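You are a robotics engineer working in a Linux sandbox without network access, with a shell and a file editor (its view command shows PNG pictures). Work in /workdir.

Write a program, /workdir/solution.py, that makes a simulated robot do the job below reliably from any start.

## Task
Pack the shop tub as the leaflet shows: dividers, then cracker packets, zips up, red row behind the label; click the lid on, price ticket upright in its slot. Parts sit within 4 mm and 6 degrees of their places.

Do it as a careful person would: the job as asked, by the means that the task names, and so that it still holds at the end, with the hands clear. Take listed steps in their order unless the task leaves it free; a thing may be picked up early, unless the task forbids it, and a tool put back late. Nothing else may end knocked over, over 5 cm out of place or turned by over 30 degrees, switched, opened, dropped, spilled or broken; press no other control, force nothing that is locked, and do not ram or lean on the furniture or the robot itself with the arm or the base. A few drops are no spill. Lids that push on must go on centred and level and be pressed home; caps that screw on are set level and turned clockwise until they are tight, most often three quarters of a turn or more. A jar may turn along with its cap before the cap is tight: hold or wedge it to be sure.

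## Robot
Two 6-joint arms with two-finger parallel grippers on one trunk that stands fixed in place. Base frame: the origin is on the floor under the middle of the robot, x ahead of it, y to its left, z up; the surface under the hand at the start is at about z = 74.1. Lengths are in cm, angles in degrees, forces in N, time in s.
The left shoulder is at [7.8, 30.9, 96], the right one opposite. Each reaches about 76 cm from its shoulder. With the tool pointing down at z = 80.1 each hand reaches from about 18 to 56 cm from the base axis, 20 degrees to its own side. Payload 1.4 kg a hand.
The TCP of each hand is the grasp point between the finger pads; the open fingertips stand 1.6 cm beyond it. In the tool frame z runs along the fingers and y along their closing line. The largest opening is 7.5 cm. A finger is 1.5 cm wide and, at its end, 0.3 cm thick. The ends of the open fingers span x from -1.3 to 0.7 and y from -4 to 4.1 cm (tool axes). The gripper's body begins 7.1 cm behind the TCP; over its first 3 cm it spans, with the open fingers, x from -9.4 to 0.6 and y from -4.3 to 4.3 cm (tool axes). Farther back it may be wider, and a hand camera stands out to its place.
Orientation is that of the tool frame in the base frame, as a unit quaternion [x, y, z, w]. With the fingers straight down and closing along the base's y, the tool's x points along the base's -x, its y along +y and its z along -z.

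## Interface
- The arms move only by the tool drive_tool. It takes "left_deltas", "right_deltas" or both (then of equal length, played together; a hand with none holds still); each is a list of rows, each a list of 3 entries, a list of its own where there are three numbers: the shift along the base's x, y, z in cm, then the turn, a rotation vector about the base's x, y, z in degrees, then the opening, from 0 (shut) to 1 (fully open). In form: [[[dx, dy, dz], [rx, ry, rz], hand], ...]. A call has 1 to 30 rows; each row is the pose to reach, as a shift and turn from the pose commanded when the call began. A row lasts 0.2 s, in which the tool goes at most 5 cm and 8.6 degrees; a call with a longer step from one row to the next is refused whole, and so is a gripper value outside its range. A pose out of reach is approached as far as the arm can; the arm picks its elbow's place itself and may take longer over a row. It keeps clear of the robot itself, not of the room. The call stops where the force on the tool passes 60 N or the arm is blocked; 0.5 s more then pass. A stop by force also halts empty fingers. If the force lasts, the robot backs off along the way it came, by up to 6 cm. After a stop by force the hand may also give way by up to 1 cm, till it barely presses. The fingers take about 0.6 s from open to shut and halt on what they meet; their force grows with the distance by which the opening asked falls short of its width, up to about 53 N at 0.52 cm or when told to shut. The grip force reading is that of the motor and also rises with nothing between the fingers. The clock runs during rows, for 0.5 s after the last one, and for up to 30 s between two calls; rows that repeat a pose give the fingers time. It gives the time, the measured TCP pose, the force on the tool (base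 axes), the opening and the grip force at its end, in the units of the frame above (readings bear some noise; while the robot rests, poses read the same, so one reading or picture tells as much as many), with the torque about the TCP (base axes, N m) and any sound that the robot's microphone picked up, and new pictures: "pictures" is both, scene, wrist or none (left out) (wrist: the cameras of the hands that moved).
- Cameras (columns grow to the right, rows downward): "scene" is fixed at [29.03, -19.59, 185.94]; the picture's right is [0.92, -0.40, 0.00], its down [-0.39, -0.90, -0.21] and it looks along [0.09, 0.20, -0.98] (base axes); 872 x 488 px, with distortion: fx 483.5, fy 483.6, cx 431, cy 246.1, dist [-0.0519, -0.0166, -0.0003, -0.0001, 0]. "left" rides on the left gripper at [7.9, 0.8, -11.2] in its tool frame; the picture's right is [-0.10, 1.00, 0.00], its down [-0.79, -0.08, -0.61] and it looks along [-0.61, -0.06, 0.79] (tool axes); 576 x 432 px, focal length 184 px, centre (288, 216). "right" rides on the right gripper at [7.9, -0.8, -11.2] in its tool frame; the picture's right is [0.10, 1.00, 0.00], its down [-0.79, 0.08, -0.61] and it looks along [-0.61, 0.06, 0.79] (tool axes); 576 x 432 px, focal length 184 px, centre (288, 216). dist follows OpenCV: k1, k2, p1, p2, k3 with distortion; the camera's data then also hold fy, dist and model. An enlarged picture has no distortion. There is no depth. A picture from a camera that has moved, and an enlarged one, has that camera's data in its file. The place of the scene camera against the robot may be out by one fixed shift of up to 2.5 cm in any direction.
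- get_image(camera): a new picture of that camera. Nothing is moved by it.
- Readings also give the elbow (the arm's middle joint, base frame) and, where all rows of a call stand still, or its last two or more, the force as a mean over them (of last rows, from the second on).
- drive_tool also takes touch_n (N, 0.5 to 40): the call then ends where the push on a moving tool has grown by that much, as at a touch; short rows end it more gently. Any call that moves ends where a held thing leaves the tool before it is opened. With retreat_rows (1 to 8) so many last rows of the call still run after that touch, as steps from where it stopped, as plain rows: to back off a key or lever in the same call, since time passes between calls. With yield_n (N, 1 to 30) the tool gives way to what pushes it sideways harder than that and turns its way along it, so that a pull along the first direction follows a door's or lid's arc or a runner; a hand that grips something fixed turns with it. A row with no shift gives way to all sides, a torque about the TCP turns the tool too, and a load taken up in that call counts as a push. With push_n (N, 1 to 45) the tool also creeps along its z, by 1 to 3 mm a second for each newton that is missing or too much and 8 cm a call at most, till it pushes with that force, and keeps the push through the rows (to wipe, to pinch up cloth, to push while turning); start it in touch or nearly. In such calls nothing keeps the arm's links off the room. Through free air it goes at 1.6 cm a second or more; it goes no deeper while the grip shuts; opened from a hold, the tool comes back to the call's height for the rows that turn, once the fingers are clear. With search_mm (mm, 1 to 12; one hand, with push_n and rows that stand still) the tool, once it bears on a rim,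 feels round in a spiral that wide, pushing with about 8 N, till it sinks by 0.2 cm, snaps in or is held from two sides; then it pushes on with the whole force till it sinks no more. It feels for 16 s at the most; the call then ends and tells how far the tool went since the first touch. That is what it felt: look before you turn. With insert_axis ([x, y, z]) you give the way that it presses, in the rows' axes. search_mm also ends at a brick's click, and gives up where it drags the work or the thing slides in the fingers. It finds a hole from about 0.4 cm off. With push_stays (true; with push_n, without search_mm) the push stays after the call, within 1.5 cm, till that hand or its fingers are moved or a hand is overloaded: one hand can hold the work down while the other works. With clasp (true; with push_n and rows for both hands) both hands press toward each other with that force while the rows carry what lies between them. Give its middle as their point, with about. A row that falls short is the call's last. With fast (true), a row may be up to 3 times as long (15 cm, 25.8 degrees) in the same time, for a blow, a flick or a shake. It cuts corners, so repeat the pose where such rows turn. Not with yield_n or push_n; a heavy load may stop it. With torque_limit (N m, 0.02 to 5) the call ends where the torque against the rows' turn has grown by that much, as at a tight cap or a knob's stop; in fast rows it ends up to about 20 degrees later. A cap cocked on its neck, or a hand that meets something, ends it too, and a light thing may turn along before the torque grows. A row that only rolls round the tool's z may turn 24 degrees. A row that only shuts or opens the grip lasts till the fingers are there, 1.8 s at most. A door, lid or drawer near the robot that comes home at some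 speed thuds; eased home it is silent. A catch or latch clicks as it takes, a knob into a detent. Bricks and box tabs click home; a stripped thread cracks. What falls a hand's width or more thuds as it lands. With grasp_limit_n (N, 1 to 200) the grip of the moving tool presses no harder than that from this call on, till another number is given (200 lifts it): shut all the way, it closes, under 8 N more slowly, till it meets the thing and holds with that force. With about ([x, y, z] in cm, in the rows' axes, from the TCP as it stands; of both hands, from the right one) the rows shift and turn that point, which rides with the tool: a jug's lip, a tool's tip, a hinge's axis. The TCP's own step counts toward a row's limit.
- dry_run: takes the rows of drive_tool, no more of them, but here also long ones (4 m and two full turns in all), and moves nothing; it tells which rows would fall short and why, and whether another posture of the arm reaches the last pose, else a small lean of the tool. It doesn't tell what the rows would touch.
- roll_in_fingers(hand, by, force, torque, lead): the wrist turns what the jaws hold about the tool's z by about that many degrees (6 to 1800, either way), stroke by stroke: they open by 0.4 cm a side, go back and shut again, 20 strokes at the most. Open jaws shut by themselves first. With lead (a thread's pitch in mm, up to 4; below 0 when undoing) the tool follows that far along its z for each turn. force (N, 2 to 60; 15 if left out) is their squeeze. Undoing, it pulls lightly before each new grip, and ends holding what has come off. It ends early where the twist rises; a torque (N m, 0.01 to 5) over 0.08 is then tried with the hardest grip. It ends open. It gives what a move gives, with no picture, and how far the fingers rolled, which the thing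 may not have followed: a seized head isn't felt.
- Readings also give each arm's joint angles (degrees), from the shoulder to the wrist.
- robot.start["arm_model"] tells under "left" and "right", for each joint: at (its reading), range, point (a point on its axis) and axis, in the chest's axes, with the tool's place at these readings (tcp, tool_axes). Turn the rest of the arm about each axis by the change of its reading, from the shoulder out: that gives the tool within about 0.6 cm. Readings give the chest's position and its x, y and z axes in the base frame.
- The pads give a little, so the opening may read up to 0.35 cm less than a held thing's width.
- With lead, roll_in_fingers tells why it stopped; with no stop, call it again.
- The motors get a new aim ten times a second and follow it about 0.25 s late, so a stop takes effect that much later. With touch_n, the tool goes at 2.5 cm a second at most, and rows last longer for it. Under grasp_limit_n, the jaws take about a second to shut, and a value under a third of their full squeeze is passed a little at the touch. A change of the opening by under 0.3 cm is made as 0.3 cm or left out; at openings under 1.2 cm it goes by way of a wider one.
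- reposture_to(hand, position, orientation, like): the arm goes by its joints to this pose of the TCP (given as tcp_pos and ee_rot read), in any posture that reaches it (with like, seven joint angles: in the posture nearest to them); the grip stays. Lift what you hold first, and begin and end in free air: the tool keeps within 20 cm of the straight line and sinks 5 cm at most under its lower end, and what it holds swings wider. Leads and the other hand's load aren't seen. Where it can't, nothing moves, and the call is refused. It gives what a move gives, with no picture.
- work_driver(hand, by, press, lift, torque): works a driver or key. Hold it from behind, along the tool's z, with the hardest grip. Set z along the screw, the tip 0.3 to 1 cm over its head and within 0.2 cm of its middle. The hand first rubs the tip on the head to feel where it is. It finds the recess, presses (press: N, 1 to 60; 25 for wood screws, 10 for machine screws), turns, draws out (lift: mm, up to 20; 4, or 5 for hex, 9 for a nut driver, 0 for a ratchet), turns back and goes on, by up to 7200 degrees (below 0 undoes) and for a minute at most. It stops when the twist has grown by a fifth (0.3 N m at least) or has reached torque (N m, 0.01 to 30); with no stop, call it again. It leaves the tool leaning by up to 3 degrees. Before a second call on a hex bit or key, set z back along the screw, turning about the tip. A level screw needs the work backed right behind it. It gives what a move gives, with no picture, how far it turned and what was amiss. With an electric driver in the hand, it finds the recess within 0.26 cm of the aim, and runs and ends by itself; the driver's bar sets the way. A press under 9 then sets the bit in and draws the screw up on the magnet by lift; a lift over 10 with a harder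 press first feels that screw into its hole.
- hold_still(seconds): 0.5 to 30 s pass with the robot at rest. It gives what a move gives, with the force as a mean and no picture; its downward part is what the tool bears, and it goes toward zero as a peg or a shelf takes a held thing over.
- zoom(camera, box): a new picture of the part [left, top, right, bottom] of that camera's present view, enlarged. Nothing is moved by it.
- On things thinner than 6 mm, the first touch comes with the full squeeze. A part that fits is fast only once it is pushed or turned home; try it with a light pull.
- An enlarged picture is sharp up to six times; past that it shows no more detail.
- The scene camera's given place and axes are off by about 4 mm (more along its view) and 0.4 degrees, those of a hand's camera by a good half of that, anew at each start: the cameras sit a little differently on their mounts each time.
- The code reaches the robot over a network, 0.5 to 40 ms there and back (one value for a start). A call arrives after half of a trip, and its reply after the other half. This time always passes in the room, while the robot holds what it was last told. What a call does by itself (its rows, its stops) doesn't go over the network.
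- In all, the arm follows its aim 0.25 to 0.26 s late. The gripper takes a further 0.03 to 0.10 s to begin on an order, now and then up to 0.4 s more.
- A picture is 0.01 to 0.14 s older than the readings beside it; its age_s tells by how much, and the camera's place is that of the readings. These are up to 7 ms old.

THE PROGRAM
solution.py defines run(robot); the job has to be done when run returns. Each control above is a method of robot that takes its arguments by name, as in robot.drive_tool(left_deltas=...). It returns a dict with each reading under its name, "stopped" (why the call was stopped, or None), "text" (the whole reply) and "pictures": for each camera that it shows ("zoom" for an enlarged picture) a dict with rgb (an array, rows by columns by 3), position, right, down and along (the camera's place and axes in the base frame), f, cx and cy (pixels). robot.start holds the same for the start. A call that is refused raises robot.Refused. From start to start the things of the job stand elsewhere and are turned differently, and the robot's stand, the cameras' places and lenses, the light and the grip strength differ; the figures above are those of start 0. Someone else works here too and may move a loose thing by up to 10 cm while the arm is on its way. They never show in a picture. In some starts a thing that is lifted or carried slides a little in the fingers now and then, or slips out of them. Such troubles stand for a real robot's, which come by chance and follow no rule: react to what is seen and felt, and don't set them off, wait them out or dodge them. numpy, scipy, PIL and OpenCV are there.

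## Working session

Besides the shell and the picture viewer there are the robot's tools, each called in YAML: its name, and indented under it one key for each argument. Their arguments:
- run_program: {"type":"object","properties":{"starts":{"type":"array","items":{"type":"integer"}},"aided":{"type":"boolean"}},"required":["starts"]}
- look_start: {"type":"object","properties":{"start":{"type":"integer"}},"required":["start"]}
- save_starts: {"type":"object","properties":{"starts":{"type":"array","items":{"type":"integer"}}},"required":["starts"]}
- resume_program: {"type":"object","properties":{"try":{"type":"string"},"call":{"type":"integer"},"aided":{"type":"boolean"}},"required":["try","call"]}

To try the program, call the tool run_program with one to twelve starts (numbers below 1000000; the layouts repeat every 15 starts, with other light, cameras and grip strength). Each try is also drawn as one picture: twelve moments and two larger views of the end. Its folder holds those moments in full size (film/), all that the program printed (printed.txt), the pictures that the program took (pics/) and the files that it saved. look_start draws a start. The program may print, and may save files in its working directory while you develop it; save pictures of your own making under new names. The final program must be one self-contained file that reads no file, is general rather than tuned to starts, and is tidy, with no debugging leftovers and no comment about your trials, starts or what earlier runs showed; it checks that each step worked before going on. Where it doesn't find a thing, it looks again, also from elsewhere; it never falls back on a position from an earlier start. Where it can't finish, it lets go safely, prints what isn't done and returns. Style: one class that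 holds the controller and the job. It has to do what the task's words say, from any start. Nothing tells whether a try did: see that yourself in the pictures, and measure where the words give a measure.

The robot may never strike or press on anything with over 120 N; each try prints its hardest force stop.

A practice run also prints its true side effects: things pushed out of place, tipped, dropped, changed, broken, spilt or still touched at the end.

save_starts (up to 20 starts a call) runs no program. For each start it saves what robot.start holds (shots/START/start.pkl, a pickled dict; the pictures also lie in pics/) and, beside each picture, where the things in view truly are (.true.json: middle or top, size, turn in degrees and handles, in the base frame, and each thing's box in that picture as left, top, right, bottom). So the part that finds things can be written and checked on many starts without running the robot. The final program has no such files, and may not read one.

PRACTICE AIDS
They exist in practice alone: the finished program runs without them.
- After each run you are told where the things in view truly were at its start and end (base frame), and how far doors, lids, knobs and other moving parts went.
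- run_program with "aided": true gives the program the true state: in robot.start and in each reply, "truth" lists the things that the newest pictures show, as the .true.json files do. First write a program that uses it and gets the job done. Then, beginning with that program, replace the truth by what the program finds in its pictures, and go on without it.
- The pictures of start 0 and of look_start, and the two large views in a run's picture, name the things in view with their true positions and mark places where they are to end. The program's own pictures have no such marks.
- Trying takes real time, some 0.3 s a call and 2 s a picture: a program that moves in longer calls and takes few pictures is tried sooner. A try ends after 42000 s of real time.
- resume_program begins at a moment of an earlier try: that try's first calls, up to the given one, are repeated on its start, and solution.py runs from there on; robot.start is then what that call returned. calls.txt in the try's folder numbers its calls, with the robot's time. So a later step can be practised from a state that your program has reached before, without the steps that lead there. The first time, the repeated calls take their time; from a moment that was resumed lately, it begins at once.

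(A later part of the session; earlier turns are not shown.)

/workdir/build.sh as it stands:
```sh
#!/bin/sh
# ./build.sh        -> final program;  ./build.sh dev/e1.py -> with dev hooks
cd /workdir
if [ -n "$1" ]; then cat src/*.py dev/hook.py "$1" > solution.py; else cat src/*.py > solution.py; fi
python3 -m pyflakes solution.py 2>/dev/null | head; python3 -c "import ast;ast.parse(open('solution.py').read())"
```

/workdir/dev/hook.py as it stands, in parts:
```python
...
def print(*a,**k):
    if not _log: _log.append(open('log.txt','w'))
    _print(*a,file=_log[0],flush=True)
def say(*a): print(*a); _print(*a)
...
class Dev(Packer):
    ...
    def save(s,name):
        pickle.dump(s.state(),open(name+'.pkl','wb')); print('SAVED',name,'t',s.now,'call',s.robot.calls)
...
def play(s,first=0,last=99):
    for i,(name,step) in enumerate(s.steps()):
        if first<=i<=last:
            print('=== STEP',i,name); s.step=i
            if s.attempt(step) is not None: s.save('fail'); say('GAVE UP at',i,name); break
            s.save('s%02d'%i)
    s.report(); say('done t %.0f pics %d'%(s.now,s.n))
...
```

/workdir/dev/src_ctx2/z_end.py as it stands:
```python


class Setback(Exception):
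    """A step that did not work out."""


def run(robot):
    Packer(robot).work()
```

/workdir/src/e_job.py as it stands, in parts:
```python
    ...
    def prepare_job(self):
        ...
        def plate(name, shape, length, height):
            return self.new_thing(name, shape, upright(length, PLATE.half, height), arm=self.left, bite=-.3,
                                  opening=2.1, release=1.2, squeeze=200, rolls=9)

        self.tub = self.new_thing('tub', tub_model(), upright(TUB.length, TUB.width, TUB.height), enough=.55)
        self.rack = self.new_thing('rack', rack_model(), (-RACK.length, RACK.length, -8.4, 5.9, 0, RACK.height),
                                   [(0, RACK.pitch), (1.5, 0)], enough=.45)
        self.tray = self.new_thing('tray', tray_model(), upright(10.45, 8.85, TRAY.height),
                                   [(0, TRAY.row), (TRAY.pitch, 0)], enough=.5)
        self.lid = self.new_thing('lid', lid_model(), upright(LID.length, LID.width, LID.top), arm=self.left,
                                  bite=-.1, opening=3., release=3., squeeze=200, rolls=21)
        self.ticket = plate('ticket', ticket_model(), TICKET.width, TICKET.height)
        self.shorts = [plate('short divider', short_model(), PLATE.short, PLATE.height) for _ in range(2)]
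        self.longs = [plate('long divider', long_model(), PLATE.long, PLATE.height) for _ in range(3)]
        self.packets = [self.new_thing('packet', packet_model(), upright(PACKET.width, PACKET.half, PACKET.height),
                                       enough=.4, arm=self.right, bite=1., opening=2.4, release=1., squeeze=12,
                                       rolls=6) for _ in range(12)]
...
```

```bash
cd /workdir && cat src/d_core.py
```

```text
class Packer:
    """The filter, the arms' control and the job."""

    PLAY = np.array([.15, .15, .15, .25, .25, .25])

    def __init__(self, robot):
        self.robot = robot
        self.mean, self.covariance = np.zeros(0), np.zeros((0, 0))
        self.level, self.scale = self.unknown([1.]), self.unknown([.025])
        self.left, self.right = self.arms = [self.new_arm(name) for name in ('left', 'right')]
        self.read(robot.start)
        self.things, self.heard = [], ''
        self.prepare_job()

    # ------------------------------------------------------------ filter

    def unknown(self, sigma):
        slots = np.arange(len(sigma)) + len(self.mean)
        self.mean = np.r_[self.mean, np.zeros(len(sigma))]
        self.covariance = np.pad(self.covariance, (0, len(sigma)))
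        self.covariance[slots, slots] = np.square(sigma)
        return slots

    def new_arm(self, name):
        start = self.robot.start
        data, camera = start['arm_model'][name], start['pictures'][name]
        chest = frame(np.array(start['chest axes']).T, start['chest position'])
        axes = np.array(data['axis'])[JOINTS] @ chest[:3, :3].T
        chain = Record(axes=axes / np.linalg.norm(axes, axis=1)[:, None], zero=np.array(data['at'])[JOINTS],
                       points=apply(chest, np.array(data['point'])[JOINTS]),
                       tool=self.squared(chest @ frame(np.array(data['tool_axes']).T, data['tcp'])))
        hand = frame(from_quaternion(start[name + '_ee_rot']), start[name + '_tcp_pos'])
        eye = self.squared(frame(np.array([camera['right'], camera['down'], camera['along']]).T, camera['position']))
        limits = np.array(data['range'])[JOINTS] + (3, -3)
        limits[2, 0] = 30
        arm = Record(name=name, side=1 if name == 'left' else -1, chain=chain, limits=limits, joints=chain.zero,
                     mount=inverse(hand) @ eye, focal=camera['f'], size=np.array(camera['rgb'].shape[1::-1]),
                     offset=self.unknown([1, 1, 1, 3.5, 3.5, 3.5]), play=self.unknown(self.PLAY),
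                     base=self.unknown([1.2] * 3), seat=self.unknown(sigmas(.2, .25)), grip=1., parent=None)
        arm.slots = np.r_[arm.offset, arm.play, arm.base, arm.seat]
        return arm

    @staticmethod
    def squared(pose):
        left, _, right = np.linalg.svd(pose[:3, :3])
        return frame(left @ right, pose[:3, 3])

    def new_thing(self, name, shape, hull, repeats=(), enough=.6, **handling):
        """hull is the box to keep clear of; repeats are the steps at which the thing looks the same."""
        thing = Record(name=name, shape=shape, hull=np.reshape(hull, (3, 2)), repeats=repeats, enough=enough,
                       parent=None, base=None, settled=True, slots=self.unknown([0.] * 6), **handling)
        self.things.append(thing)
        return thing

    def assume(self, thing, parent, base, sigma):
        """Starts a thing afresh at base in its parent's frame; no parent means on the table."""
        thing.parent, thing.base = parent, base
        self.mean[thing.slots] = self.covariance[thing.slots] = self.covariance[:, thing.slots] = 0
        self.loosen(thing, sigma)

    def assume_standing(self, thing, pose, length=5., angle=20.):
        base = shift(*pose[:2, 3]) @ turn(W, heading(pose))
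        self.assume(thing, None, base, sigmas((length, length, .03), (.1, .1, angle)))

    def loosen(self, thing, sigma, pivot=ZERO):
        lever = np.eye(6)
        lever[:3, 3:] = np.cross(pivot, np.eye(3)).T
        self.covariance[np.ix_(thing.slots, thing.slots)] += lever * np.square(sigma) @ lever.T

    def pose(self, item, state=None):
        """The pose of a thing or a hand, or with None that of the table."""
        state = self.mean if state is None else state
        if item is None:
            return shift(z=ORIGIN[2] + state[self.level[0]])
        if not self.is_arm(item):
            return self.pose(item.parent, state) @ item.base @ twist(state[item.slots])
        pose = forward(item.chain, item.joints + state[item.offset] + state[item.play]) @ item.rest
        pose[:3, 3] = ORIGIN + (pose[:3, 3] + state[item.base] - ORIGIN) / (1 + state[self.scale[0]])
        return pose

    def is_arm(self, item):
        return item is self.left or item is self.right

    def eye(self, arm, state=None):
        state = self.mean if state is None else state
        mount = arm.mount @ twist(state[arm.seat])
        mount[:3, 3] /= 1 + state[self.scale[0]]
        return self.pose(arm, state) @ mount

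    def seen_from(self, arm, thing, state=None):
        """A thing's pose in a camera's frame, and how its twist follows the filter's state."""
        state = self.mean if state is None else state
        slots, item = [*self.level, *self.scale, *arm.slots], thing
        while item is not None:
            slots, item = slots + list(item.slots), item.parent
        pose = inverse(self.eye(arm, state)) @ self.pose(thing, state)
        slope = np.zeros((6, len(state)))
        for slot in set(slots):
            nudged = state.copy()
            nudged[slot] += 1e-4
            slope[:, slot] = untwist(inverse(self.eye(arm, nudged) @ pose) @ self.pose(thing, nudged)) * 1e4
        return pose, slope

    def update(self, arm, thing, found):
        damp = np.linalg.inv(np.eye(6) + found.information * sigmas(.02, .06) ** 2)
        information, pull, state = damp @ found.information, damp @ found.pull, self.mean
        for _ in range(3):
            pose, slope = self.seen_from(arm, thing, state)
            cross = self.covariance @ slope.T
            gain = cross @ np.linalg.inv(np.eye(6) + information @ slope @ cross)
            away = untwist(inverse(found.pose) @ pose) + slope @ (self.mean - state)
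            state = self.mean + gain @ (pull - information @ away)
        self.mean = state
        self.covariance -= gain @ information @ cross.T
        self.covariance = (self.covariance + self.covariance.T) / 2

    def read(self, reply):
        """Takes in the readings; the joints' play is forgotten as far as they have moved."""
        for arm in self.arms:
            joints = np.array(reply[arm.name + '_joint angles'])[JOINTS]
            travel = np.abs(joints - arm.joints)
            keep = np.exp(-travel / 3 - np.linalg.norm(travel) / 30)
            self.mean[arm.play] *= keep
            self.covariance[arm.play] *= keep[:, None]
            self.covariance[:, arm.play] *= keep
            self.covariance[arm.play, arm.play] += (1 - keep ** 2) * self.PLAY ** 2
            self.covariance[arm.offset, arm.offset] += .03 ** 2 * np.linalg.norm(travel) / 30
            arm.joints, arm.width = joints, reply[arm.name + '_grip_width']
            arm.force = np.array(reply[arm.name + '_wrist_force'])
            arm.reading = frame(from_quaternion(reply[arm.name + '_ee_rot']), reply[arm.name + '_tcp_pos'])
            arm.rest = inverse(forward(arm.chain, joints)) @ arm.reading

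    # ------------------------------------------------------------ looking

    def photograph(self, arm, points=None, margin=1.5):
        """A picture enlarged to show the points, or else the whole view."""
        half, middle = arm.size / 2, arm.size / 2
        if points is not None:
            points = apply(inverse(self.eye(arm)), points)
            spots = np.clip(project(Record(focal=arm.focal, centre=half), points), 0, arm.size)
            reach = np.ptp(spots, axis=0) / 2 + margin * arm.focal / max(np.median(points[:, 2]), 5)
            half = np.ceil(np.clip((reach / half).max(), 1 / 6, 1) * half / (4, 3) - 1e-6) * (4, 3)
            middle = np.clip((spots.min(0) + spots.max(0)) // 2, half, arm.size - half)
        reply = self.robot.zoom(camera=arm.name, box=[int(k) for k in (*(middle - half), *(middle + half))])
        picture = reply['pictures']['zoom']
        return Record(arm=arm, rgb=np.asarray(picture['rgb'], np.float32), focal=picture['f'], covers=[],
                      centre=np.array([picture['cx'], picture['cy']]) - .5)

    def whole(self, thing):
        """A thing's model together with the parts that are settled in it."""
        parts = [part for part in self.things if part.parent is thing and part.settled]
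        return joined(thing.shape, *(placed(part.shape, part.base) for part in parts)) if parts else thing.shape

    def extent(self, *things):
        return np.vstack([apply(self.pose(thing), self.whole(thing).edges[:, POINT]) for thing in things])

    def cover(self, view, thing):
        back = inverse(self.eye(view.arm))
        others = [(other, other.shape) for other in self.things if other.base is not None and other is not thing
                  and not (other.parent is thing and other.settled)]
        others += [(arm, hand_model(arm.width)) for arm in self.arms]
        view.covers = [(back @ self.pose(item), shape.blocks) for item, shape in others]

    def measure(self, view, thing, starts=(None,), reach=None):
        expected, slope = self.seen_from(view.arm, thing)
        spread, shape = slope @ self.covariance @ slope.T, self.whole(thing)
        self.cover(view, thing)
        return max((fit(view, shape, expected, spread, start, reach) for start in starts),
                   key=lambda found: found.agreed * found.score)

    def jolt(self, thing):
        """Allows for a slip of a thing in the fingers, or for a nudge where it stands."""
        if self.is_arm(thing.parent):
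            self.loosen(thing, sigmas((.5, .05, .5), (1, 6, 1)), thing.grasp[:3, 3])
        else:
            self.loosen(thing, sigmas((.4, .4, 0), (0, 0, 2.5)) if thing.parent is None else sigmas(.3, 3))

    def track(self, view, thing):
        """Corrects the filter by a thing that the picture shows about where it is expected."""
        found = self.measure(view, thing)
        before = self.covariance.copy()
        if found.score < .95:
            self.jolt(thing)
            expected, slope = self.seen_from(view.arm, thing)
            draws = np.random.default_rng(0).multivariate_normal(ZERO.repeat(2), slope @ self.covariance @ slope.T, 8)
            moved = self.measure(view, thing, [None] + [expected @ twist(1.2 * draw) for draw in draws])
            if moved.agreed > 1.12 * found.agreed + 2 and moved.score > found.score or found.surprise > 50:
                found = moved
            else:
                self.covariance = before.copy()
        if found.score < thing.enough or found.surprise > 50 or found.agreed < 6:
            self.covariance = before
            return False
        self.update(view.arm, thing, found)
        return True

    def candidate(self, view, thing, middle, extent, yaws):
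        """The best fit of a thing that stands within extent of middle, and its pose; changes nothing."""
        eye, shape = self.eye(view.arm), self.whole(thing)
        grid = np.mgrid[-extent[0]:extent[0] + .1:.8, -extent[1]:extent[1] + .1:.8, 0:1].reshape(3, -1).T
        centre = inverse(eye) @ self.pose(None) @ shift(*middle)
        slack = int(np.clip(.6 * view.focal / np.linalg.norm(centre[:3, 3]), 2, 9))
        starts = search(view, shape, [centre @ turn(W, yaw) for yaw in yaws], grid @ eye[:3, :3], slack, 10)
        before = self.mean.copy(), self.covariance.copy(), thing.parent, thing.base

        def attempt(start):
            self.assume_standing(thing, eye @ start, 8., 25.)
            return self.measure(view, thing, reach=2.2 * slack)

        def best(fits):
            return max(fits, key=lambda found: found.agreed * found.score * (found.surprise < 40))

        found = best(map(attempt, starts))
        found = best([found, *(attempt(found.pose @ shift(way * u, way * v)) for u, v in thing.repeats
                               for way in (-1, 1))])
        self.mean, self.covariance, thing.parent, thing.base = before
        return found, eye @ found.pose

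    def find(self, arm, thing, middle, extent, yaws):
        """Searches the camera's view for a standing thing, then an enlargement of the likeliest place."""
        corners = np.array([(x, y, z) for x in (-1, 1) for y in (-1, 1) for z in (0, 1)])
        view = self.photograph(arm, apply(self.pose(None) @ shift(*middle), corners * (*extent, 9)), 5.)
        _, pose = self.candidate(view, thing, middle, extent, yaws)
        view = self.photograph(arm, apply(pose, self.whole(thing).edges[:, POINT]), 4.)
        found, pose = self.candidate(view, thing, pose[:2, 3], (4.8, 4.8), heading(pose) + np.arange(-16, 17, 4))
        if found.score < thing.enough or found.agreed < 20 or found.surprise > 40:
            return False
        self.assume_standing(thing, pose, 8., 25.)
        self.update(arm, thing, found)
        return True

    # ------------------------------------------------------------ moving

    def joints_for(self, arm, target, near=None):
        """The joint readings that truly bring the hand to target, or None if it is out of reach."""
        error = self.mean[arm.offset] + self.mean[arm.play]
        position = ORIGIN + (target[:3, 3] - ORIGIN) * (1 + self.mean[self.scale[0]]) - self.mean[arm.base]
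        if near is None:
            way = position - arm.chain.points[0]
            bearing = np.arctan2(way[1], way[0]) / DEG
            near = np.array([-bearing, 45, 75, 45, 90, 0.])
            near[5] = np.clip((heading(target @ turn(V, 180)) - bearing + 180) % 360 - 180, -110, 110)
        joints, miss = solve_joints(arm.chain, frame(target[:3, :3], position) @ inverse(arm.rest), near + error,
                                    arm.limits + error[:, None])
        return joints - error if miss < .03 else None

    def reaches(self, arm, *targets):
        return all(self.joints_for(arm, target) is not None for target in targets)

    def drive(self, arm, path, grip=None, **options):
        """Plays joint readings as rows; returns why the call was stopped, if it was."""
        arm.grip = arm.grip if grip is None else float(np.clip(grip, 0, 1))
        poses = [forward(arm.chain, joints) @ arm.rest for joints in path]
        for first in range(0, len(poses), 18):
            rows, last = [], arm.reading
            for pose in poses[first:first + 18]:
                step = untwist(inverse(last) @ pose)
                count = int(np.ceil(max(np.linalg.norm(step[:3]) / 4.8, np.linalg.norm(step[3:]) / DEG / 8.2, .5)))
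                for between in (blend(last, pose, (k + 1) / count) for k in range(count)):
                    spin = turn_vector(between[:3, :3] @ arm.reading[:3, :3].T) / DEG
                    rows.append([(between[:3, 3] - arm.reading[:3, 3]).tolist(), spin.tolist(), arm.grip])
                last = pose
            reply = self.robot.drive_tool(**{arm.name + '_deltas': rows[:30]}, pictures='none', **options)
            self.read(reply)
            self.heard += reply.get('heard') or ''
            if 'left the tool' in (reply['stopped'] or ''):
                raise Slipped('a thing slipped out of the %s hand' % arm.name)
            if reply['stopped']:
                return reply['stopped']
        return None

    def glide(self, arm, *targets, pace=2.5, wait=0, **options):
        """Moves the hand along straight lines after wait rows; pace is in cm a row."""
        path, joints, last = [arm.joints] * wait, arm.joints, self.pose(arm)
        for target in targets:
            step = untwist(inverse(last) @ target)
            count = int(np.ceil(max(np.linalg.norm(step[:3]), np.linalg.norm(step[3:]) / DEG / 2.4, .01) / pace))
            for k in range(count):
                joints = self.joints_for(arm, blend(last, target, (k + 1) / count), joints)
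                if joints is None:
                    raise Setback('a place is out of the %s arm\'s reach' % arm.name)
                path.append(joints)
            last = target
        return self.drive(arm, path, **options)

    def carried(self, arm):
        return next((thing for thing in self.things if thing.parent is arm), None)

    def probes(self, arm, opening):
        """Points on the outside of a hand, its camera and its load, in the tool's frame."""
        boxes = [*hand_model(opening).blocks[:-1], ((-9.4, .8), (-5, 5), (-12, -7)), ((5.5, 10), (-3, 3), (-14, -9.9))]
        points = [box_points(np.array(box)) for box in boxes]
        load = self.carried(arm)
        if load is not None:
            points.append(apply(self.in_hand(load), box_points(load.hull)))
        return np.vstack(points)

    def in_hand(self, thing):
        return thing.base @ twist(self.mean[thing.slots])

    def room(self, points, *ignore):
        """How far the points stay from the things on the table."""
        least = np.inf
        for thing in self.things:
            if not self.is_arm(thing.parent) and not any(thing is other for other in ignore):
                local = apply(inverse(self.pose(thing)), points)
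                least = min(least, np.maximum(thing.hull[:, 0] - local, local - thing.hull[:, 1]).max(1).min())
        return least

    def headroom(self, points, *ignore):
        return min(self.room(points, *ignore), points[:, 2].min() - self.pose(None)[2, 3])

    def pose_at(self, arm, joints):
        now, arm.joints = arm.joints, joints
        pose, arm.joints = self.pose(arm), now
        return pose

    def raised(self, arm, pose, rise):
        """Joints for a pose lifted by rise, with the fingers leant outward as far as the reach asks."""
        across = rotation(W * self.bearing(arm, pose[:3, 3]) * DEG) @ V
        for lean in range(0, 41, 5):
            joints = self.joints_for(arm, frame(rotation(-across * lean * DEG) @ pose[:3, :3], pose[:3, 3] + rise * W))
            if joints is not None:
                return joints
        return None

    def travel(self, arm, target, opening=None):
        """Moves the hand through free air by its joints, in as low an arch as clears everything."""
        goal, start = self.joints_for(arm, target), self.pose(arm)
        if goal is None:
            raise Setback('a place is out of the %s arm\'s reach' % arm.name)
        probes, best = self.probes(arm, max(arm.width, opening or 0)), None
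        ends = min(self.headroom(apply(pose, probes)) for pose in (start, target))
        for rise in (0, 2, 4, 7, 10):
            stops = [self.raised(arm, pose, rise) for pose in (start, target)] if rise else []
            path = [arm.joints]
            for stop in [joints for joints in stops if joints is not None] + [goal]:
                count = 1 + int(np.abs(stop - path[-1]).max() / 4)
                path += list(np.linspace(path[-1], stop, count + 1)[1:])
            middle = path[len(path) // 4:-(len(path) // 4) or None]
            room = min(self.headroom(apply(self.pose_at(arm, joints), probes)) - needed
                       for part, needed in ((path, min(ends - .2, 1.5)), (middle, min(ends + .5, 1.5)))
                       for joints in part)
            if best is None or room > best[0] + .05:
                best = room, path
            if room >= 0:
                break
        path = best[1]
        path = path[1:-1] + [(path[-2] + 3 * goal) / 4, goal]
        if self.drive(arm, path, None if opening is None else opening / OPEN):
            raise Setback('the %s arm was stopped on its way' % arm.name)

    def above(self, arm, pose, rise):
        """The pose lifted by rise, or by as much of it as the arm reaches."""
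        for part in (1, .8, .6, .4, .2):
            joints = self.raised(arm, pose, rise * part)
            if joints is not None:
                return self.pose_at(arm, joints)
        return pose

    def lift(self, arm, straight, rise):
        """Takes the hand up by rise, of which the first part is straight up."""
        pose = self.pose(arm)
        first = [shift(z=straight) @ pose] if self.reaches(arm, shift(z=straight) @ pose) else []
        self.glide(arm, *first, self.above(arm, pose, rise), pace=1.6)

    def press(self, arm, force, rows=8):
        self.drive(arm, [arm.joints] * rows, push_n=force, insert_axis=[0, 0, -1])

    def relax(self, arm):
        """Eases off a press, by which the soft joints have been bent."""
        for _ in range(4):
            if arm.force[2] > 7:
                self.glide(arm, shift(z=(arm.force[2] - 3) / 25) @ self.pose(arm), pace=.6)

    def set_grip(self, arm, opening, **options):
        """Opens or shuts the fingers to so many cm."""
        self.drive(arm, [arm.joints] * 2, opening / OPEN, **options)

    def vantage(self, arm, point, yaw, pitch, roll, distance, ahead=10.):
        """The hand's pose that shows a point so many degrees ahead of the fingers' direction."""
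        pose = tool(yaw, pitch, roll)
        ray = pose[:3, :3] @ (-np.sin(ahead * DEG), 0, np.cos(ahead * DEG))
        return shift(*(point - distance * ray - pose[:3, :3] @ arm.mount[:3, 3])) @ pose

    def bearing(self, arm, point):
        way = point - arm.chain.points[0]
        return np.arctan2(way[1], way[0]) / DEG

    def height(self, pose):
        return pose[2, 3] - self.pose(None)[2, 3]
```

```bash
cd /workdir && cat src/a_geo.py src/b_shapes.py
```

```text
"""Packs the shop tub: dividers, cracker packets, lid and price ticket.

Every thing is an edge model that is fitted to the hand cameras' pictures. One Kalman filter holds
the places of the things together with the arms' hidden errors, so each look also calibrates the
arm that took it. Lengths are in cm at the things' nominal size; their common scale is estimated.
"""
from contextlib import suppress
from functools import partial
from types import SimpleNamespace as Record

import cv2
import numpy as np
from scipy.ndimage import gaussian_filter1d
from scipy.optimize import linear_sum_assignment
from scipy.spatial import ConvexHull

U, V, W = np.eye(3)
ZERO = np.zeros(3)
DEG = np.pi / 180
ORIGIN = np.array([45., 0., 74.])
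JOINTS = [0, 1, 3, 4, 5, 6]
OPEN, EMPTY = 7.5, .025
SWING = np.arange(-42, 43, 6)


# ---------------------------------------------------------------- geometry

def frame(rotation=np.eye(3), position=ZERO):
    pose = np.eye(4)
    pose[:3, :3], pose[:3, 3] = rotation, position
    return pose


def inverse(pose):
    return frame(pose[:3, :3].T, -pose[:3, :3].T @ pose[:3, 3])


def rotation(vector):
    return cv2.Rodrigues(np.asarray(vector, float))[0]


def turn_vector(matrix):
    sine = (matrix - matrix.T)[[2, 0, 1], [1, 2, 0]] / 2
    if np.trace(matrix) < 2.9:
        return cv2.Rodrigues(np.ascontiguousarray(matrix))[0].ravel()
    return sine * (1 + sine @ sine / 6)


def twist(six):
    return frame(rotation(six[3:]), six[:3])


def untwist(pose):
    return np.r_[pose[:3, 3], turn_vector(pose[:3, :3])]


def shift(x=0., y=0., z=0.):
    return frame(position=(x, y, z))


def turn(axis, degrees):
    return frame(rotation(axis * degrees * DEG))


def apply(pose, points):
    return np.asarray(points, float) @ pose[:3, :3].T + pose[:3, 3]


def heading(pose):
    return np.arctan2(pose[1, 0], pose[0, 0]) / DEG


def blend(start, end, part):
    six = untwist(inverse(start) @ end)
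    return start @ twist(six * part)


def from_quaternion(q):
    q = np.array(q, float) / np.linalg.norm(q)
    sine = np.linalg.norm(q[:3])
    return rotation(q[:3] / max(sine, 1e-9) * 2 * np.arctan2(sine, q[3]))


def tool(yaw=0., pitch=0., roll=0.):
    """Fingers down, camera behind; pitch leans them away from the camera, roll to its left."""
    return turn(W, yaw) @ turn(U, roll) @ turn(V, -pitch) @ frame(np.diag([-1., 1., -1.]))


def sigmas(length, angle):
    return np.r_[np.broadcast_to(length, 3), np.broadcast_to(angle, 3) * DEG]


def box_points(box):
    """A lattice over a box that is given as three (low, high) pairs."""
    axes = [np.linspace(low, high, 2 + int((high - low) / 2.5)) for low, high in box]
    return np.stack(np.meshgrid(*axes), -1).reshape(-1, 3)


def forward(chain, joints, jacobian=False):
    pose, axes, points = np.eye(4), [], []
    for axis, point, angle in zip(chain.axes, chain.points, (joints - chain.zero) * DEG):
        axes.append(pose[:3, :3] @ axis)
        points.append(pose[:3, :3] @ point + pose[:3, 3])
        about = rotation(axis * angle)
        pose = pose @ frame(about, point - about @ point)
    pose = pose @ chain.tool
    if not jacobian:
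        return pose
    return pose, np.vstack([np.cross(axes, pose[:3, 3] - points).T, np.transpose(axes)])


def solve_joints(chain, target, joints, limits):
    """The joints nearest to the target pose, and the miss in cm."""
    weight = np.array([1, 1, 1, 20, 20, 20.])
    for _ in range(40):
        pose, jacobian = forward(chain, joints, True)
        miss = weight * np.r_[target[:3, 3] - pose[:3, 3], turn_vector(target[:3, :3] @ pose[:3, :3].T)]
        if np.linalg.norm(miss) < .003:
            break
        jacobian = jacobian * weight[:, None]
        step = np.linalg.solve(jacobian.T @ jacobian + .3 * np.eye(6), jacobian.T @ miss) / DEG
        moved = np.clip(joints + step * min(1, 25 / np.abs(step).max()), *limits.T)
        if np.abs(moved - joints).max() < .002:
            break
        joints = moved
    return joints, np.linalg.norm(miss)


# ---------------------------------------------------------------- edge models
# A thing's axes: u along its length, v across (the tub's label faces -v), w up from its foot.

# A tint mixes red, green, blue, and the least and the greatest of the three.
TINTS = {'green': (-1, 1, 0, 0, 0), 'blue': (-1, 0, 1, 0, 0), 'yellow': (.7, .5, -1, 0, 0), 'red': (1, -1, 0, 0, 0),
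         'pale': (-.2, .2, 1, 0, 0), 'bright': (.33, .34, .33, 0, 0), 'pink': (.7, -1.3, .6, 0, 0),
         'grey': (0, 0, 0, 1.3, -1)}
TINT_MIX = np.array(list(TINTS.values()), np.float32)
POINT, ALONG, FACE, OTHER = (slice(k, k + 3) for k in (0, 3, 6, 9))
TINT, BAR, WEIGHT, RADIUS, ROUGH = range(12, 17)

TUB = Record(length=9.44, width=5.98, height=9.64, floor=.32, groove=3.02, row=2.91, cell=6.1)
PLATE = Record(long=9.085, short=5.615, height=5.3, half=.1)
PACKET = Record(width=2.7, half=1.01, height=8.48,
                skin=[(2.76, .03, 8.48), (2.6, .03, -.03), (2.16, .31, 0), (0, .46, 0), (2.08, .72, 1.03),
                      (2.13, .76, 4.23), (0, .96, 1.37), (0, .97, 5.03), (1.69, .92, 3.4)])
TRAY = Record(pitch=6.85, row=4.81, foot=.585, height=3.44)
RACK = Record(pitch=2.5, foot=.585, height=1.73, length=4.13)
TICKET = Record(width=2.92, half=.1, height=4.83)
LID = Record(length=9.8, width=6.35, height=.9, ridge=3.53, half=.77, top=2.9, seat=9.15, floor=1.7)
COLOURS = {'red': (.07, .0), 'orange': (.05, -.04), 'green': (-.03, -.05), 'white': (0, 0)}


def edge(start, end, face, tint, other=ZERO, bar=0., weight=1., radius=0., rough=.05, step=.5):
    """Samples of an edge whose tint falls toward face; with other, only where it is an outline."""
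    start, end = np.array(start, float), np.array(end, float)
    length = np.linalg.norm(end - start)
    count = max(1, round(length / step))
    points = start + (end - start) * ((np.arange(count) + .5) / count)[:, None]
    rest = np.r_[(end - start) / length, face, other, list(TINTS).index(tint), bar, weight, radius, rough]
    return np.c_[points, np.tile(rest, (count, 1))]


def model(edges=(), blocks=(), convex=False):
    """Edge samples, and the solid blocks (u0, u1, v0, v1, w0, w1) that hide what lies behind."""
    blocks = np.sort(np.array(blocks, float).reshape(-1, 3, 2), axis=2)
    return Record(edges=np.vstack([np.zeros((0, 17)), *edges]), blocks=blocks, inner=blocks[:0] if convex else blocks)


def placed(shape, pose):
    edges = shape.edges.copy()
    edges[:, POINT] = apply(pose, edges[:, POINT])
    for part in (ALONG, FACE, OTHER):
        edges[:, part] = edges[:, part] @ pose[:3, :3].T
    return model([edges], apply(pose, shape.blocks.transpose(0, 2, 1)).transpose(0, 2, 1), not len(shape.inner))


def joined(*shapes):
    return model([shape.edges for shape in shapes], np.vstack([shape.blocks for shape in shapes]))


def plate_model(length, height, tint, tops, bottoms, notches=()):
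    half, edges = PLATE.half, []
    for side in (-1, 1):
        v = side * half
        edges += [edge((a, 0, height), (b, 0, height), side * V, tint, radius=.085) for a, b in tops]
        edges += [edge((a, v, 0), (b, v, 0), -W, tint, side * V, weight=.6) for a, b in bottoms]
        for end in (-1, 1):
            edges.append(edge((end * length, v, .5), (end * length, v, height - .5), end * U, tint, side * V, step=.3))
            edges += [edge((u - end * .15, v, low), (u - end * .15, v, high), end * U, tint, side * V, weight=.5)
                      for u, low, high in notches]
    return model(edges, [(-length, length, -half, half, 0, height)])


def long_model():
    return plate_model(PLATE.long, PLATE.height, 'yellow', [(-8.7, 8.7)], [(-8.6, -3.6), (-2.4, 2.4), (3.6, 8.6)],
                       [(u, .5, 2.5) for u in (-TUB.groove, TUB.groove)])


def short_model():
    return plate_model(PLATE.short, PLATE.height, 'blue', [(-5.3, -3.4), (-2.4, -.5), (.5, 2.4), (3.4, 5.3)],
                       [(-5.2, 5.2)], [(u, 2.9, 4.8) for u in (-TUB.row, 0, TUB.row)])


def ticket_model():
    return plate_model(TICKET.width, TICKET.height, 'pale', [(-2.7, 2.7)], [(-2.7, 2.7)])


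def rack_model():
    edges, blocks = [], []
    for slot in range(-3, 3):
        for side in (-1, 1):
            near, far = (slot * RACK.pitch + side * v for v in (.165, .853))
            blocks.append((-RACK.length, RACK.length, near, far, 0, RACK.height))
            edges += [edge((-3.8, v, RACK.height), (3.8, v, RACK.height), face, 'bright', weight=.3, step=.9)
                      for v, face in ((near, -side * V), (far, side * V))]
    return model(edges, blocks)


def tray_model():
    length, outer, inner, top, edges, blocks = 10.42, 1.617, 1.139, TRAY.height, [], []
    for row in range(4):
        v = (row - 1.5) * TRAY.row
        for side in (-1, 1):
            edges.append(edge((-length, v + side * outer, top), (length, v + side * outer, top), side * V, 'green',
                              step=.7))
            edges += [edge((u - 2.9, v + side * inner, top), (u + 2.9, v + side * inner, top), -side * V, 'green',
                           step=.7) for u in (-TRAY.pitch, 0, TRAY.pitch)]
            edges += [edge((side * u, v - 1, top), (side * u, v + 1, top), side * face, 'green')
                      for u, face in ((3.08, -U), (3.70, U), (9.82, -U), (length, U))]
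            blocks += [(-length, length, v + side * inner, v + side * outer, 0, top),
                       (side * 9.82, side * length, v - outer, v + outer, 0, top)]
    return model(edges, blocks)


def packet_model():
    """A pillow: wherever its skin turns away from the eye, it shows greyer than what lies behind."""
    width, half, height = PACKET.width, PACKET.half, PACKET.height
    skin = [(end * u, side * v, w) for u, v, w in PACKET.skin for end in (-1, 1) for side in (-1, 1)]
    hull, edges = ConvexHull(skin), []
    for face, corners in enumerate(hull.simplices):
        for k, other in enumerate(hull.neighbors[face]):
            normals = hull.equations[[face, other], :3]
            if face < other and normals[0] @ normals[1] < .999:
                start, end = hull.points[np.delete(corners, k)]
                edges.append(edge(start, end, normals[0], 'grey', normals[1], rough=.09, step=.35))
    return model(edges, [(-2.2, 2.2, -half, half, 0, 6.4), (-width, width, -.4, .4, 0, height)], True)


def tub_model():
    length, width, edges = 9.33, 5.845, []
    for side in (-1, 1):
        for w, weight in ((9.546, 1.), (.15, .5)):
            edges.append(edge((-9, side * width, w), (9, side * width, w), V, 'pale', bar=.2, weight=weight))
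            edges.append(edge((side * length, -5.5, w), (side * length, 5.5, w), U, 'pale', bar=.2, weight=weight))
        edges.append(edge((side * 4.18, -6, 1.2), (side * 4.18, -6, 3.5), side * U, 'red', step=.3))
        edges.append(edge((-3.9, -6, 2.35 + side * 1.45), (3.9, -6, 2.35 + side * 1.45), side * W, 'red'))
    return model(edges, [(-4.1, 4.1, -5.97, -5.87, 1., 3.7)])


def lid_model():
    radius, edges = .35, []
    length, width = LID.length - radius, LID.width - radius
    for side in (-1, 1):
        for w, face in ((LID.height - radius, W), (radius, -W)):
            edges.append(edge((-9, side * width, w), (9, side * width, w), side * V, 'pink', face, radius=radius))
            edges.append(edge((side * length, -5.6, w), (side * length, 5.6, w), side * U, 'pink', face, radius=radius))
    return model(edges, [(-LID.length, LID.length, -LID.width, LID.width, 0, LID.height),
                         (-LID.ridge, LID.ridge, -LID.half, LID.half, LID.height, LID.top)], True)


def hand_model(opening):
    levels = [(1.7, .4, -1.6, .45), (.4, -.9, -2.7, .7), (-.9, -2.4, -3.9, 1.25), (-2.4, -4, -5.2, 1.8),
              (-4, -5.6, -6.5, 2.4)]
    blocks = [(back, .75, side * (opening / 2 - .05), side * (opening / 2 + thick), low, high)
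              for low, high, back, thick in levels for side in (-1, 1)]
    return model([], blocks + [(-9.4, .8, -5.5, 5.5, -20, -5.6)])
```

```bash
cd /workdir && cat src/c_vision.py src/z_end.py dev/hook.py dev/off.py; ls runs | tail -8; nproc; free -g
```

```text
# ---------------------------------------------------------------- fitting models to pictures

def project(view, points):
    return view.focal * points[..., :2] / np.maximum(points[..., 2:], .5) + view.centre


def channels(rgb):
    return np.concatenate([rgb, rgb.min(-1, keepdims=True), rgb.max(-1, keepdims=True)], -1)


def hidden(points, eye, blocks):
    rays = eye - points
    rays[np.abs(rays) < 1e-6] = 1e-6
    enter = (blocks[None, :, :, 0] + .03 - points[:, None]) / rays[:, None]
    leave = (blocks[None, :, :, 1] - .03 - points[:, None]) / rays[:, None]
    near, far = np.minimum(enter, leave).max(2), np.maximum(enter, leave).min(2)
    return ((far > near) & (far > 0) & (near < 1)).any(1)


def showing(edges, blocks, pose):
    """The samples that their own thing does not hide; pose is the thing's in the camera's frame."""
    eye = inverse(pose)[:3, 3]
    rays = eye - edges[:, POINT]
    edges = edges[(rays * edges[:, FACE]).sum(1) * (rays * edges[:, OTHER]).sum(1) <= 0]
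    return edges[~hidden(edges[:, POINT], eye, blocks)]


def bulge(edges, scale):
    """How many px a rounded or thin edge shows beside its middle line; blur widens the thinnest."""
    return np.hypot(edges[:, RADIUS] * scale, .9 * (edges[:, RADIUS] > 0))


def outline(view, edges, pose):
    """Where samples lie in the picture, the way in which their tint rises, and their px per cm."""
    points = apply(pose, edges[:, POINT])
    spot = project(view, points)
    along, inward = ((project(view, points + .01 * way @ pose[:3, :3].T) - spot) * 100
                     for way in (edges[:, ALONG], -edges[:, FACE] - edges[:, OTHER]))
    stretch = np.linalg.norm(along, axis=-1) + 1e-9
    normal = along[..., ::-1] * (-1, 1) / stretch[..., None]
    normal *= np.where((inward * normal).sum(-1) < 0, -1, 1)[..., None]
    scale = view.focal / np.maximum(points[..., 2], .5)
    return spot - normal * bulge(edges, scale)[:, None], normal, scale, stretch


def visible(view, shape, pose):
    edges = showing(shape.edges, shape.inner, pose)
    spot, _, scale, stretch = outline(view, edges, pose)
    inside = ((spot > 4) & (spot < np.array(view.rgb.shape[1::-1]) - 5)).all(1)
    edges = edges[inside & (scale < view.focal / 2) & (stretch > .2 * scale)]
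    for cover, blocks in view.covers:
        back = inverse(cover)
        edges = edges[~hidden(apply(back @ pose, edges[:, POINT]), back[:3, 3], blocks)]
    return edges


def match(view, edges, pose, reach):
    """For each sample the best edge across it within reach px: its place, normal and quality."""
    spot, normal, scale, stretch = outline(view, edges, pose)
    across = np.arange(-reach - 6, reach + 6.1, .5)
    along = np.linspace(-.2, .2, 5) * stretch[:, None]
    grid = (spot[:, None, None] + across[:, None] * normal[:, None, None]
            + along[:, :, None, None] * (normal[:, ::-1] * (1, -1))[:, None, None])
    grid = grid.astype(np.float32).reshape(len(spot), -1, 2)
    strips = cv2.remap(view.rgb, grid[..., 0], grid[..., 1], cv2.INTER_LINEAR, borderMode=cv2.BORDER_REPLICATE)
    strips = channels(strips.reshape(len(spot), 5, len(across), 3).mean(1))
    profile = np.einsum('noc,nc->no', strips, TINT_MIX[edges[:, TINT].astype(int)])
    answer = gaussian_filter1d(profile, 2., axis=1, order=1) * 5
    bars = edges[:, BAR] > 0
    if bars.any():
        smooth = gaussian_filter1d(profile[bars], 2., axis=1)
        flank = np.round(np.clip(1.6 * edges[bars, BAR] * scale[bars], 3, 9) + 1).astype(int)[:, None]
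        low, high = (np.take_along_axis(smooth, np.clip(np.arange(len(across)) + way * flank, 0, len(across) - 1), 1)
                     for way in (-1, 1))
        answer[bars] = smooth - (low + high) / 2 - np.abs(high - low) / 4
    peak = (answer > np.roll(answer, 1, 1)) & (answer >= np.roll(answer, -1, 1)) & (np.abs(across) <= reach)
    merit = peak * np.maximum(answer, 0) ** .7 * np.exp(-.7 * (across / reach) ** 2)
    rows, best = np.arange(len(spot)), np.clip(merit.argmax(1), 1, len(across) - 2)
    before, top, after = (answer[rows, best + k] for k in (-1, 0, 1))
    offset = across[best] + .25 * np.clip((before - after) / np.minimum(before - 2 * top + after, -1e-6), -1, 1)
    quality = (merit[rows, best] > 0) * np.clip((top - 2) / 8, 0, 1) * edges[:, WEIGHT]
    return spot + offset[:, None] * normal, normal, quality


def linearise(view, edges, pose, spots, normal):
    """How far the spots lie from the samples in px, and how a twist of the pose changes that."""
    points = apply(pose, edges[:, POINT])
    scale = view.focal / np.maximum(points[:, 2], .5)
    slope = np.c_[normal, -(normal * points[:, :2]).sum(1) / points[:, 2]] * scale[:, None] @ pose[:3, :3]
    miss = ((spots - project(view, points)) * normal).sum(1) + bulge(edges, scale)
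    return miss, np.c_[slope, np.cross(edges[:, POINT], slope)], scale


def fit(view, shape, expected, spread, pose=None, reach=None):
    """Fits a model near its expected pose; score is the share of its visible edges that agree."""
    pose = expected if pose is None else pose
    prior = np.linalg.inv(spread + 1e-9 * np.eye(6))
    edges = visible(view, shape, pose)
    if reach is None and len(edges):
        _, slope, _ = linearise(view, edges, pose, *outline(view, edges, pose)[:2])
        reach = np.clip(2.5 * np.sqrt(((slope @ spread) * slope).sum(1).mean()), 4, 26)
    while len(edges) > 5:
        spots, normal, quality = match(view, edges, pose, round(reach))
        width = max(.5, reach / 3)
        for _ in range(5):
            miss, slope, scale = linearise(view, edges, pose, spots, normal)
            slack = np.maximum(width, edges[:, ROUGH] * scale / 2)
            weight = quality / (1 + (miss / slack) ** 2) ** 2 / (width ** 2 + (6 * edges[:, ROUGH] ** 2 * scale) ** 2) / 6
            information, pull = slope.T @ (slope * weight[:, None]), slope.T @ (weight * miss)
            step = np.linalg.solve(information + prior, pull - prior @ untwist(inverse(expected) @ pose))
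            pose = pose @ twist(step)
        if reach < 2.5:
            agreed = (quality * (np.abs(miss) < np.maximum(1.2, edges[:, ROUGH] * scale))).sum()
            away = untwist(inverse(expected) @ pose)
            return Record(pose=pose, information=information, pull=pull - information @ step, agreed=agreed,
                          score=agreed / edges[:, WEIGHT].sum(), surprise=away @ prior @ away)
        reach *= .68
        edges = visible(view, shape, pose)
    return Record(pose=pose, information=np.zeros((6, 6)), pull=np.zeros(6), agreed=0., score=0., surprise=0.)


def direction_maps(view, tint, slack):
    """For 16 directions: how clearly the tint rises that way near each px, less mere clutter."""
    plane = cv2.GaussianBlur(channels(view.rgb) @ TINT_MIX[tint], (0, 0), 1.)
    gx, gy = (cv2.Sobel(plane, cv2.CV_32F, *way, ksize=3) / 8 for way in ((1, 0), (0, 1)))
    strength = np.clip((np.hypot(gx, gy) - .8) / 3, 0, 1)
    angle = np.arctan2(gy, gx)
    disc = cv2.getStructuringElement(cv2.MORPH_ELLIPSE, (2 * slack + 1, 2 * slack + 1))
    maps = np.array([cv2.GaussianBlur(cv2.dilate(strength * (np.cos(angle - k * np.pi / 8) > .95), disc), (0, 0),
                                      slack / 2) for k in range(16)])
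    return maps - .7 * maps.mean(0)


def search(view, shape, poses, places, slack, count):
    """The likeliest of the poses (in the camera's frame) when moved to each of the places."""
    maps, found = {}, []
    size = np.array(view.rgb.shape[1::-1])
    for pose in poses:
        edges = showing(shape.edges, shape.inner, frame(pose[:3, :3], pose[:3, 3] + places.mean(0)))
        edges = edges[np.linspace(0, len(edges) - 1, min(len(edges), 130)).astype(int)]
        points = apply(pose, edges[:, POINT]) + places[:, None]
        spot = project(view, points)
        along, inward = (project(view, points + .01 * way @ pose[:3, :3].T) - spot
                         for way in (edges[:, ALONG], -edges[:, FACE] - edges[:, OTHER]))
        side = np.sign(inward[..., 1] * along[..., 0] - inward[..., 0] * along[..., 1])
        way = np.round(np.arctan2(side * along[..., 0], -side * along[..., 1]) * 8 / np.pi).astype(int) % 16
        inside = ((spot >= 0) & (spot < size - 1)).all(-1) & (points[..., 2] > 2)
        column, row = np.clip(spot + .5, 0, size - 1).astype(int).transpose(2, 0, 1)
        total = np.zeros(len(places))
        for tint in np.unique(edges[:, TINT]).astype(int):
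            if tint not in maps:
                maps[tint] = direction_maps(view, tint, slack)
            own = edges[:, TINT] == tint
            total += (maps[tint][way[:, own], row[:, own], column[:, own]] * inside[:, own]) @ edges[own, WEIGHT]
        total /= edges[:, WEIGHT].sum()
        found += [(total[k], frame(pose[:3, :3], pose[:3, 3] + places[k])) for k in np.argsort(-total)[:3 * count]]
    best = []
    for _, pose in sorted(found, key=lambda item: -item[0]):
        if all(np.linalg.norm(untwist(inverse(pose) @ other) / sigmas(1.8, 12)) > 1 for other in best):
            best.append(pose)
            if len(best) == count:
                break
    return best



class Setback(Exception):
    """A step that did not work out."""


class OutOfReach(Setback):
    """A thing stands where the hand cannot take it."""


class Slipped(Setback):
    """A thing has left the fingers."""


def run(robot):
    Packer(robot).work()


# ================================================================ dev hooks
import pickle, time, traceback, os
np.set_printoptions(precision=2, suppress=True, linewidth=200)
def xyz(T): return np.r_[T[:3,3],heading(T)].round(2)
def six(T):
    e=untwist(T); return np.r_[e[:3],e[3:]/DEG].round(2)
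def draw(im,view,shape,pose):
    e=visible(view,shape,pose)
    if not len(e): return
    x,n,sc,_=outline(view,e,pose); y,_,q=match(view,e,pose,3)
    for a,b,m,qq,w,s in zip(x,y,n,q,e[:,WEIGHT],sc):
        t=np.array([-m[1],m[0]])*2; c=(0,255,0) if qq>.3*w and np.linalg.norm(a-b)<max(1.2,.05*s) else (0,0,255)
        cv2.line(im,tuple(((a-t)*16).astype(int)),tuple(((a+t)*16).astype(int)),c,1,cv2.LINE_AA,4)
_print=print; _log=[]
def print(*a,**k):
    if not _log: _log.append(open('log.txt','w'))
    _print(*a,file=_log[0],flush=True)
def say(*a): print(*a); _print(*a)
def reshape(s):
    M={'tub':tub_model,'rack':rack_model,'tray':tray_model,'lid':lid_model,'ticket':ticket_model,'short divider':short_model,'long divider':long_model}; C={}
    for t in s.things:
        k=t.name if t.name in M else 'p'
        if k=='tub' and t.hull[2,1]>10: t.shape=placed(lid_model(),shift(z=LID.seat)); continue
        if k not in C: C[k]=M.get(k,packet_model)()
        t.shape=C[k]
class Dev(Packer):
    n=0; verbose=True
    def state(s):
        return {k:v for k,v in s.__dict__.items() if k not in('robot',)}
    def photograph(s,arm,*a,**k):
        v=Packer.photograph(s,arm,*a,**k); s.n+=1; v.n=s.n
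        v.im=v.rgb[:,:,::-1].astype(np.uint8); cv2.imwrite('v%03d.png'%s.n,v.im); v.im=np.clip(255*(v.im/255)**.75,0,255).astype(np.uint8)
        st=s.state(); st['covariance']=st['covariance'].astype(np.float64)
        import gzip; pickle.dump((st,arm.name,v.focal,v.centre),gzip.open('v%03d.pkl'%s.n,'wb',1))
        return v
    def measure(s,view,thing,*a,**k):
        f=Packer.measure(s,view,thing,*a,**k); s._f=f; s._all=getattr(s,'_all',[])[-3:]+[f]; return f
    def track(s,view,thing):
        e0=inverse(s.eye(view.arm))@s.pose(thing); s._all=[]; ok=Packer.track(s,view,thing); A=s._all
        f=s._f if ok else A[0]; s.note(view,thing,f,ok,e0,'JOLT' if ok and f is not A[0] else 'track'); s._all=[]; return ok
    def note(s,view,thing,f,ok,e0,what):
        s.cover(view,thing); draw(view.im,view,s.whole(thing),f.pose); cv2.imwrite('o%03d.jpg'%view.n,view.im)
        f.view=None; s._f=None
        print('  v%03d %s %s %s %s sc %.2f n %.0f sur %.1f d'%(view.n,view.arm.name[0],what,thing.name,'ok' if ok else 'FAIL',f.score,f.agreed,f.surprise),six(inverse(e0)@f.pose),'f %.0f'%view.focal)
    def update(s,arm,thing,found):
        Packer.update(s,arm,thing,found); s._f=found
    def candidate(s,view,thing,*a,**k):
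        t=time.time(); f,p=Packer.candidate(s,view,thing,*a,**k); s.note(view,thing,f,True,f.pose,'cand %.1fs %s'%(time.time()-t,xyz(p))); return f,p
    def read(s,reply):
        Packer.read(s,reply); s.now=reply['time_s']
    def drive(s,arm,path,grip=None,**o):
        goal=forward(arm.chain,path[-1])@arm.rest; r=Packer.drive(s,arm,path,grip,**o)
        if s.verbose: print('t%.1f %s'%(s.now,arm.name[0]),s.pose(arm)[:3,3].round(2),'err',np.r_[arm.reading[:3,3]-goal[:3,3],turn_vector(arm.reading[:3,:3]@goal[:3,:3].T)/DEG].round(2),'w',arm.width,'F',arm.force,{k:v for k,v in o.items() if k!='insert_axis'} or '',(r or '')[:75],s.heard)
        return r
    def debug(s,*a): print(*a)
    def miss(s,part,goal):
        m=Packer.miss(s,part,goal); print('   miss',six(inverse(s.pose(s.tub)@goal)@s.pose(part)),'own',s.mean[part.slots]/sigmas(1,1)); return m
    def attempt(s,step):
        def logged():
            try: return step()
            except Exception as e: print(traceback.format_exc()); say('SETBACK step',s.step,repr(e)); raise
        return Packer.attempt(s,logged)
    def report(s):
        sd=np.sqrt(np.diag(s.covariance))
        print('level',s.mean[s.level],sd[s.level],'scale %.4f %.4f'%(s.mean[s.scale[0]],sd[s.scale[0]]))
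        for a in s.arms:
            print(a.name,'off',s.mean[a.offset],sd[a.offset],'base',s.mean[a.base],'seat',s.mean[a.seat]/sigmas(1,1),sd[a.seat]/sigmas(1,1))
        for t in (s.tub,s.rack,s.tray,s.lid): print(t.name,xyz(s.pose(t)))
    def save(s,name):
        pickle.dump(s.state(),open(name+'.pkl','wb')); print('SAVED',name,'t',s.now,'call',s.robot.calls)
    @classmethod
    def load(cls,robot,path):
        s=cls.__new__(cls); s.__dict__.update(pickle.load(open(path,'rb'))); s.robot=robot; reshape(s); s.read(robot.start); return s
class Counting:
    def __init__(s,robot): s.r=robot; s.start=robot.start; s.Refused=robot.Refused; s.calls=0
    def __getattr__(s,k):
        def f(**o): s.calls+=1; return getattr(s.r,k)(**o)
        return f
def resume(robot,run,name):
    import re
    s=Dev.load(robot,'/workdir/runs/%s/%s.pkl'%(run,name))
    m=re.search(r'SAVED %s t \S+ call (\d+)'%name,open('/workdir/runs/%s/log.txt'%run).read()); robot.calls=int(m.group(1)) if m else 0
    return s
def play(s,first=0,last=99):
    for i,(name,step) in enumerate(s.steps()):
        if first<=i<=last:
            print('=== STEP',i,name); s.step=i
            if s.attempt(step) is not None: s.save('fail'); say('GAVE UP at',i,name); break
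            s.save('s%02d'%i)
    s.report(); say('done t %.0f pics %d'%(s.now,s.n))
def run(robot):
    t=time.time(); robot=Counting(robot)
    try: experiment(robot)
    except Exception: print(traceback.format_exc()); say(traceback.format_exc()[-300:])
    say('real %.0f s'%(time.time()-t))
"""offline helpers: import solution (dev build) and load saved views"""
import sys,gzip,pickle,numpy as np,cv2,os
sys.path.insert(0,'/workdir'); sys.path.insert(0,'/workdir/dev')
import types
S=types.ModuleType('S')
import glob
src=''.join(open(f).read() for f in sorted(glob.glob('/workdir/src/*.py')))+open('/workdir/dev/hook.py').read()
exec(compile(src,'solution','exec'),S.__dict__)
S.print=print
globals().update({k:v for k,v in S.__dict__.items() if not k.startswith('__') and k!='print'})
from tile import tile
def load(run,n):
    st,name,f,c=pickle.load(gzip.open('/workdir/runs/%s/v%03d.pkl'%(run,n)))
    s=Packer.__new__(Packer); s.__dict__.update(st)
    S.reshape(s)
    rgb=cv2.imread('/workdir/runs/%s/v%03d.png'%(run,n))[:,:,::-1].astype(np.float32).copy()
    return s,Record(arm=getattr(s,name),rgb=rgb,focal=f,centre=c,covers=[])
def canvas(v,g=.75): return np.clip(255*(v.rgb[:,:,::-1]/255)**g,0,255).astype(np.uint8).copy()
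023_start12
023_start4
023_start5
024_start4
025_start4
026_start4
027_start4
028_start4
2
               total        used        free      shared  buff/cache   available
Mem:               3           0           3           0           0           3
Swap:              0           0           0
```

```bash
cd /workdir && df -h . | tail -1; du -sh runs runs/023_start5; sed -i 's/\[(0, TRAY.row), (TRAY.pitch, 0)\], enough=.5)/[(0, TRAY.row), (TRAY.pitch, 0)], enough=.42)/' src/e_job.py && cat > dev/e1.py <<'EOF'
class Stop(Exception): pass
class D2(Dev):
    def attempt(s,step):
        def wrapped():
            try: return step()
            except Slipped as e:
                print(traceback.format_exc()); say('SLIP at step',s.step,'t',s.now,repr(e)); s.save('slip')
                for c in ('scene','left','right'): s.robot.get_image(camera=c)
                raise Stop()
        return Dev.attempt(s,wrapped)
def experiment(robot):
    try: play(D2(robot))
    except Stop: pass
EOF
./build.sh dev/e1.py
```

```text
/dev/vda        252G  2.3G   79G   3% /
833M	runs
```

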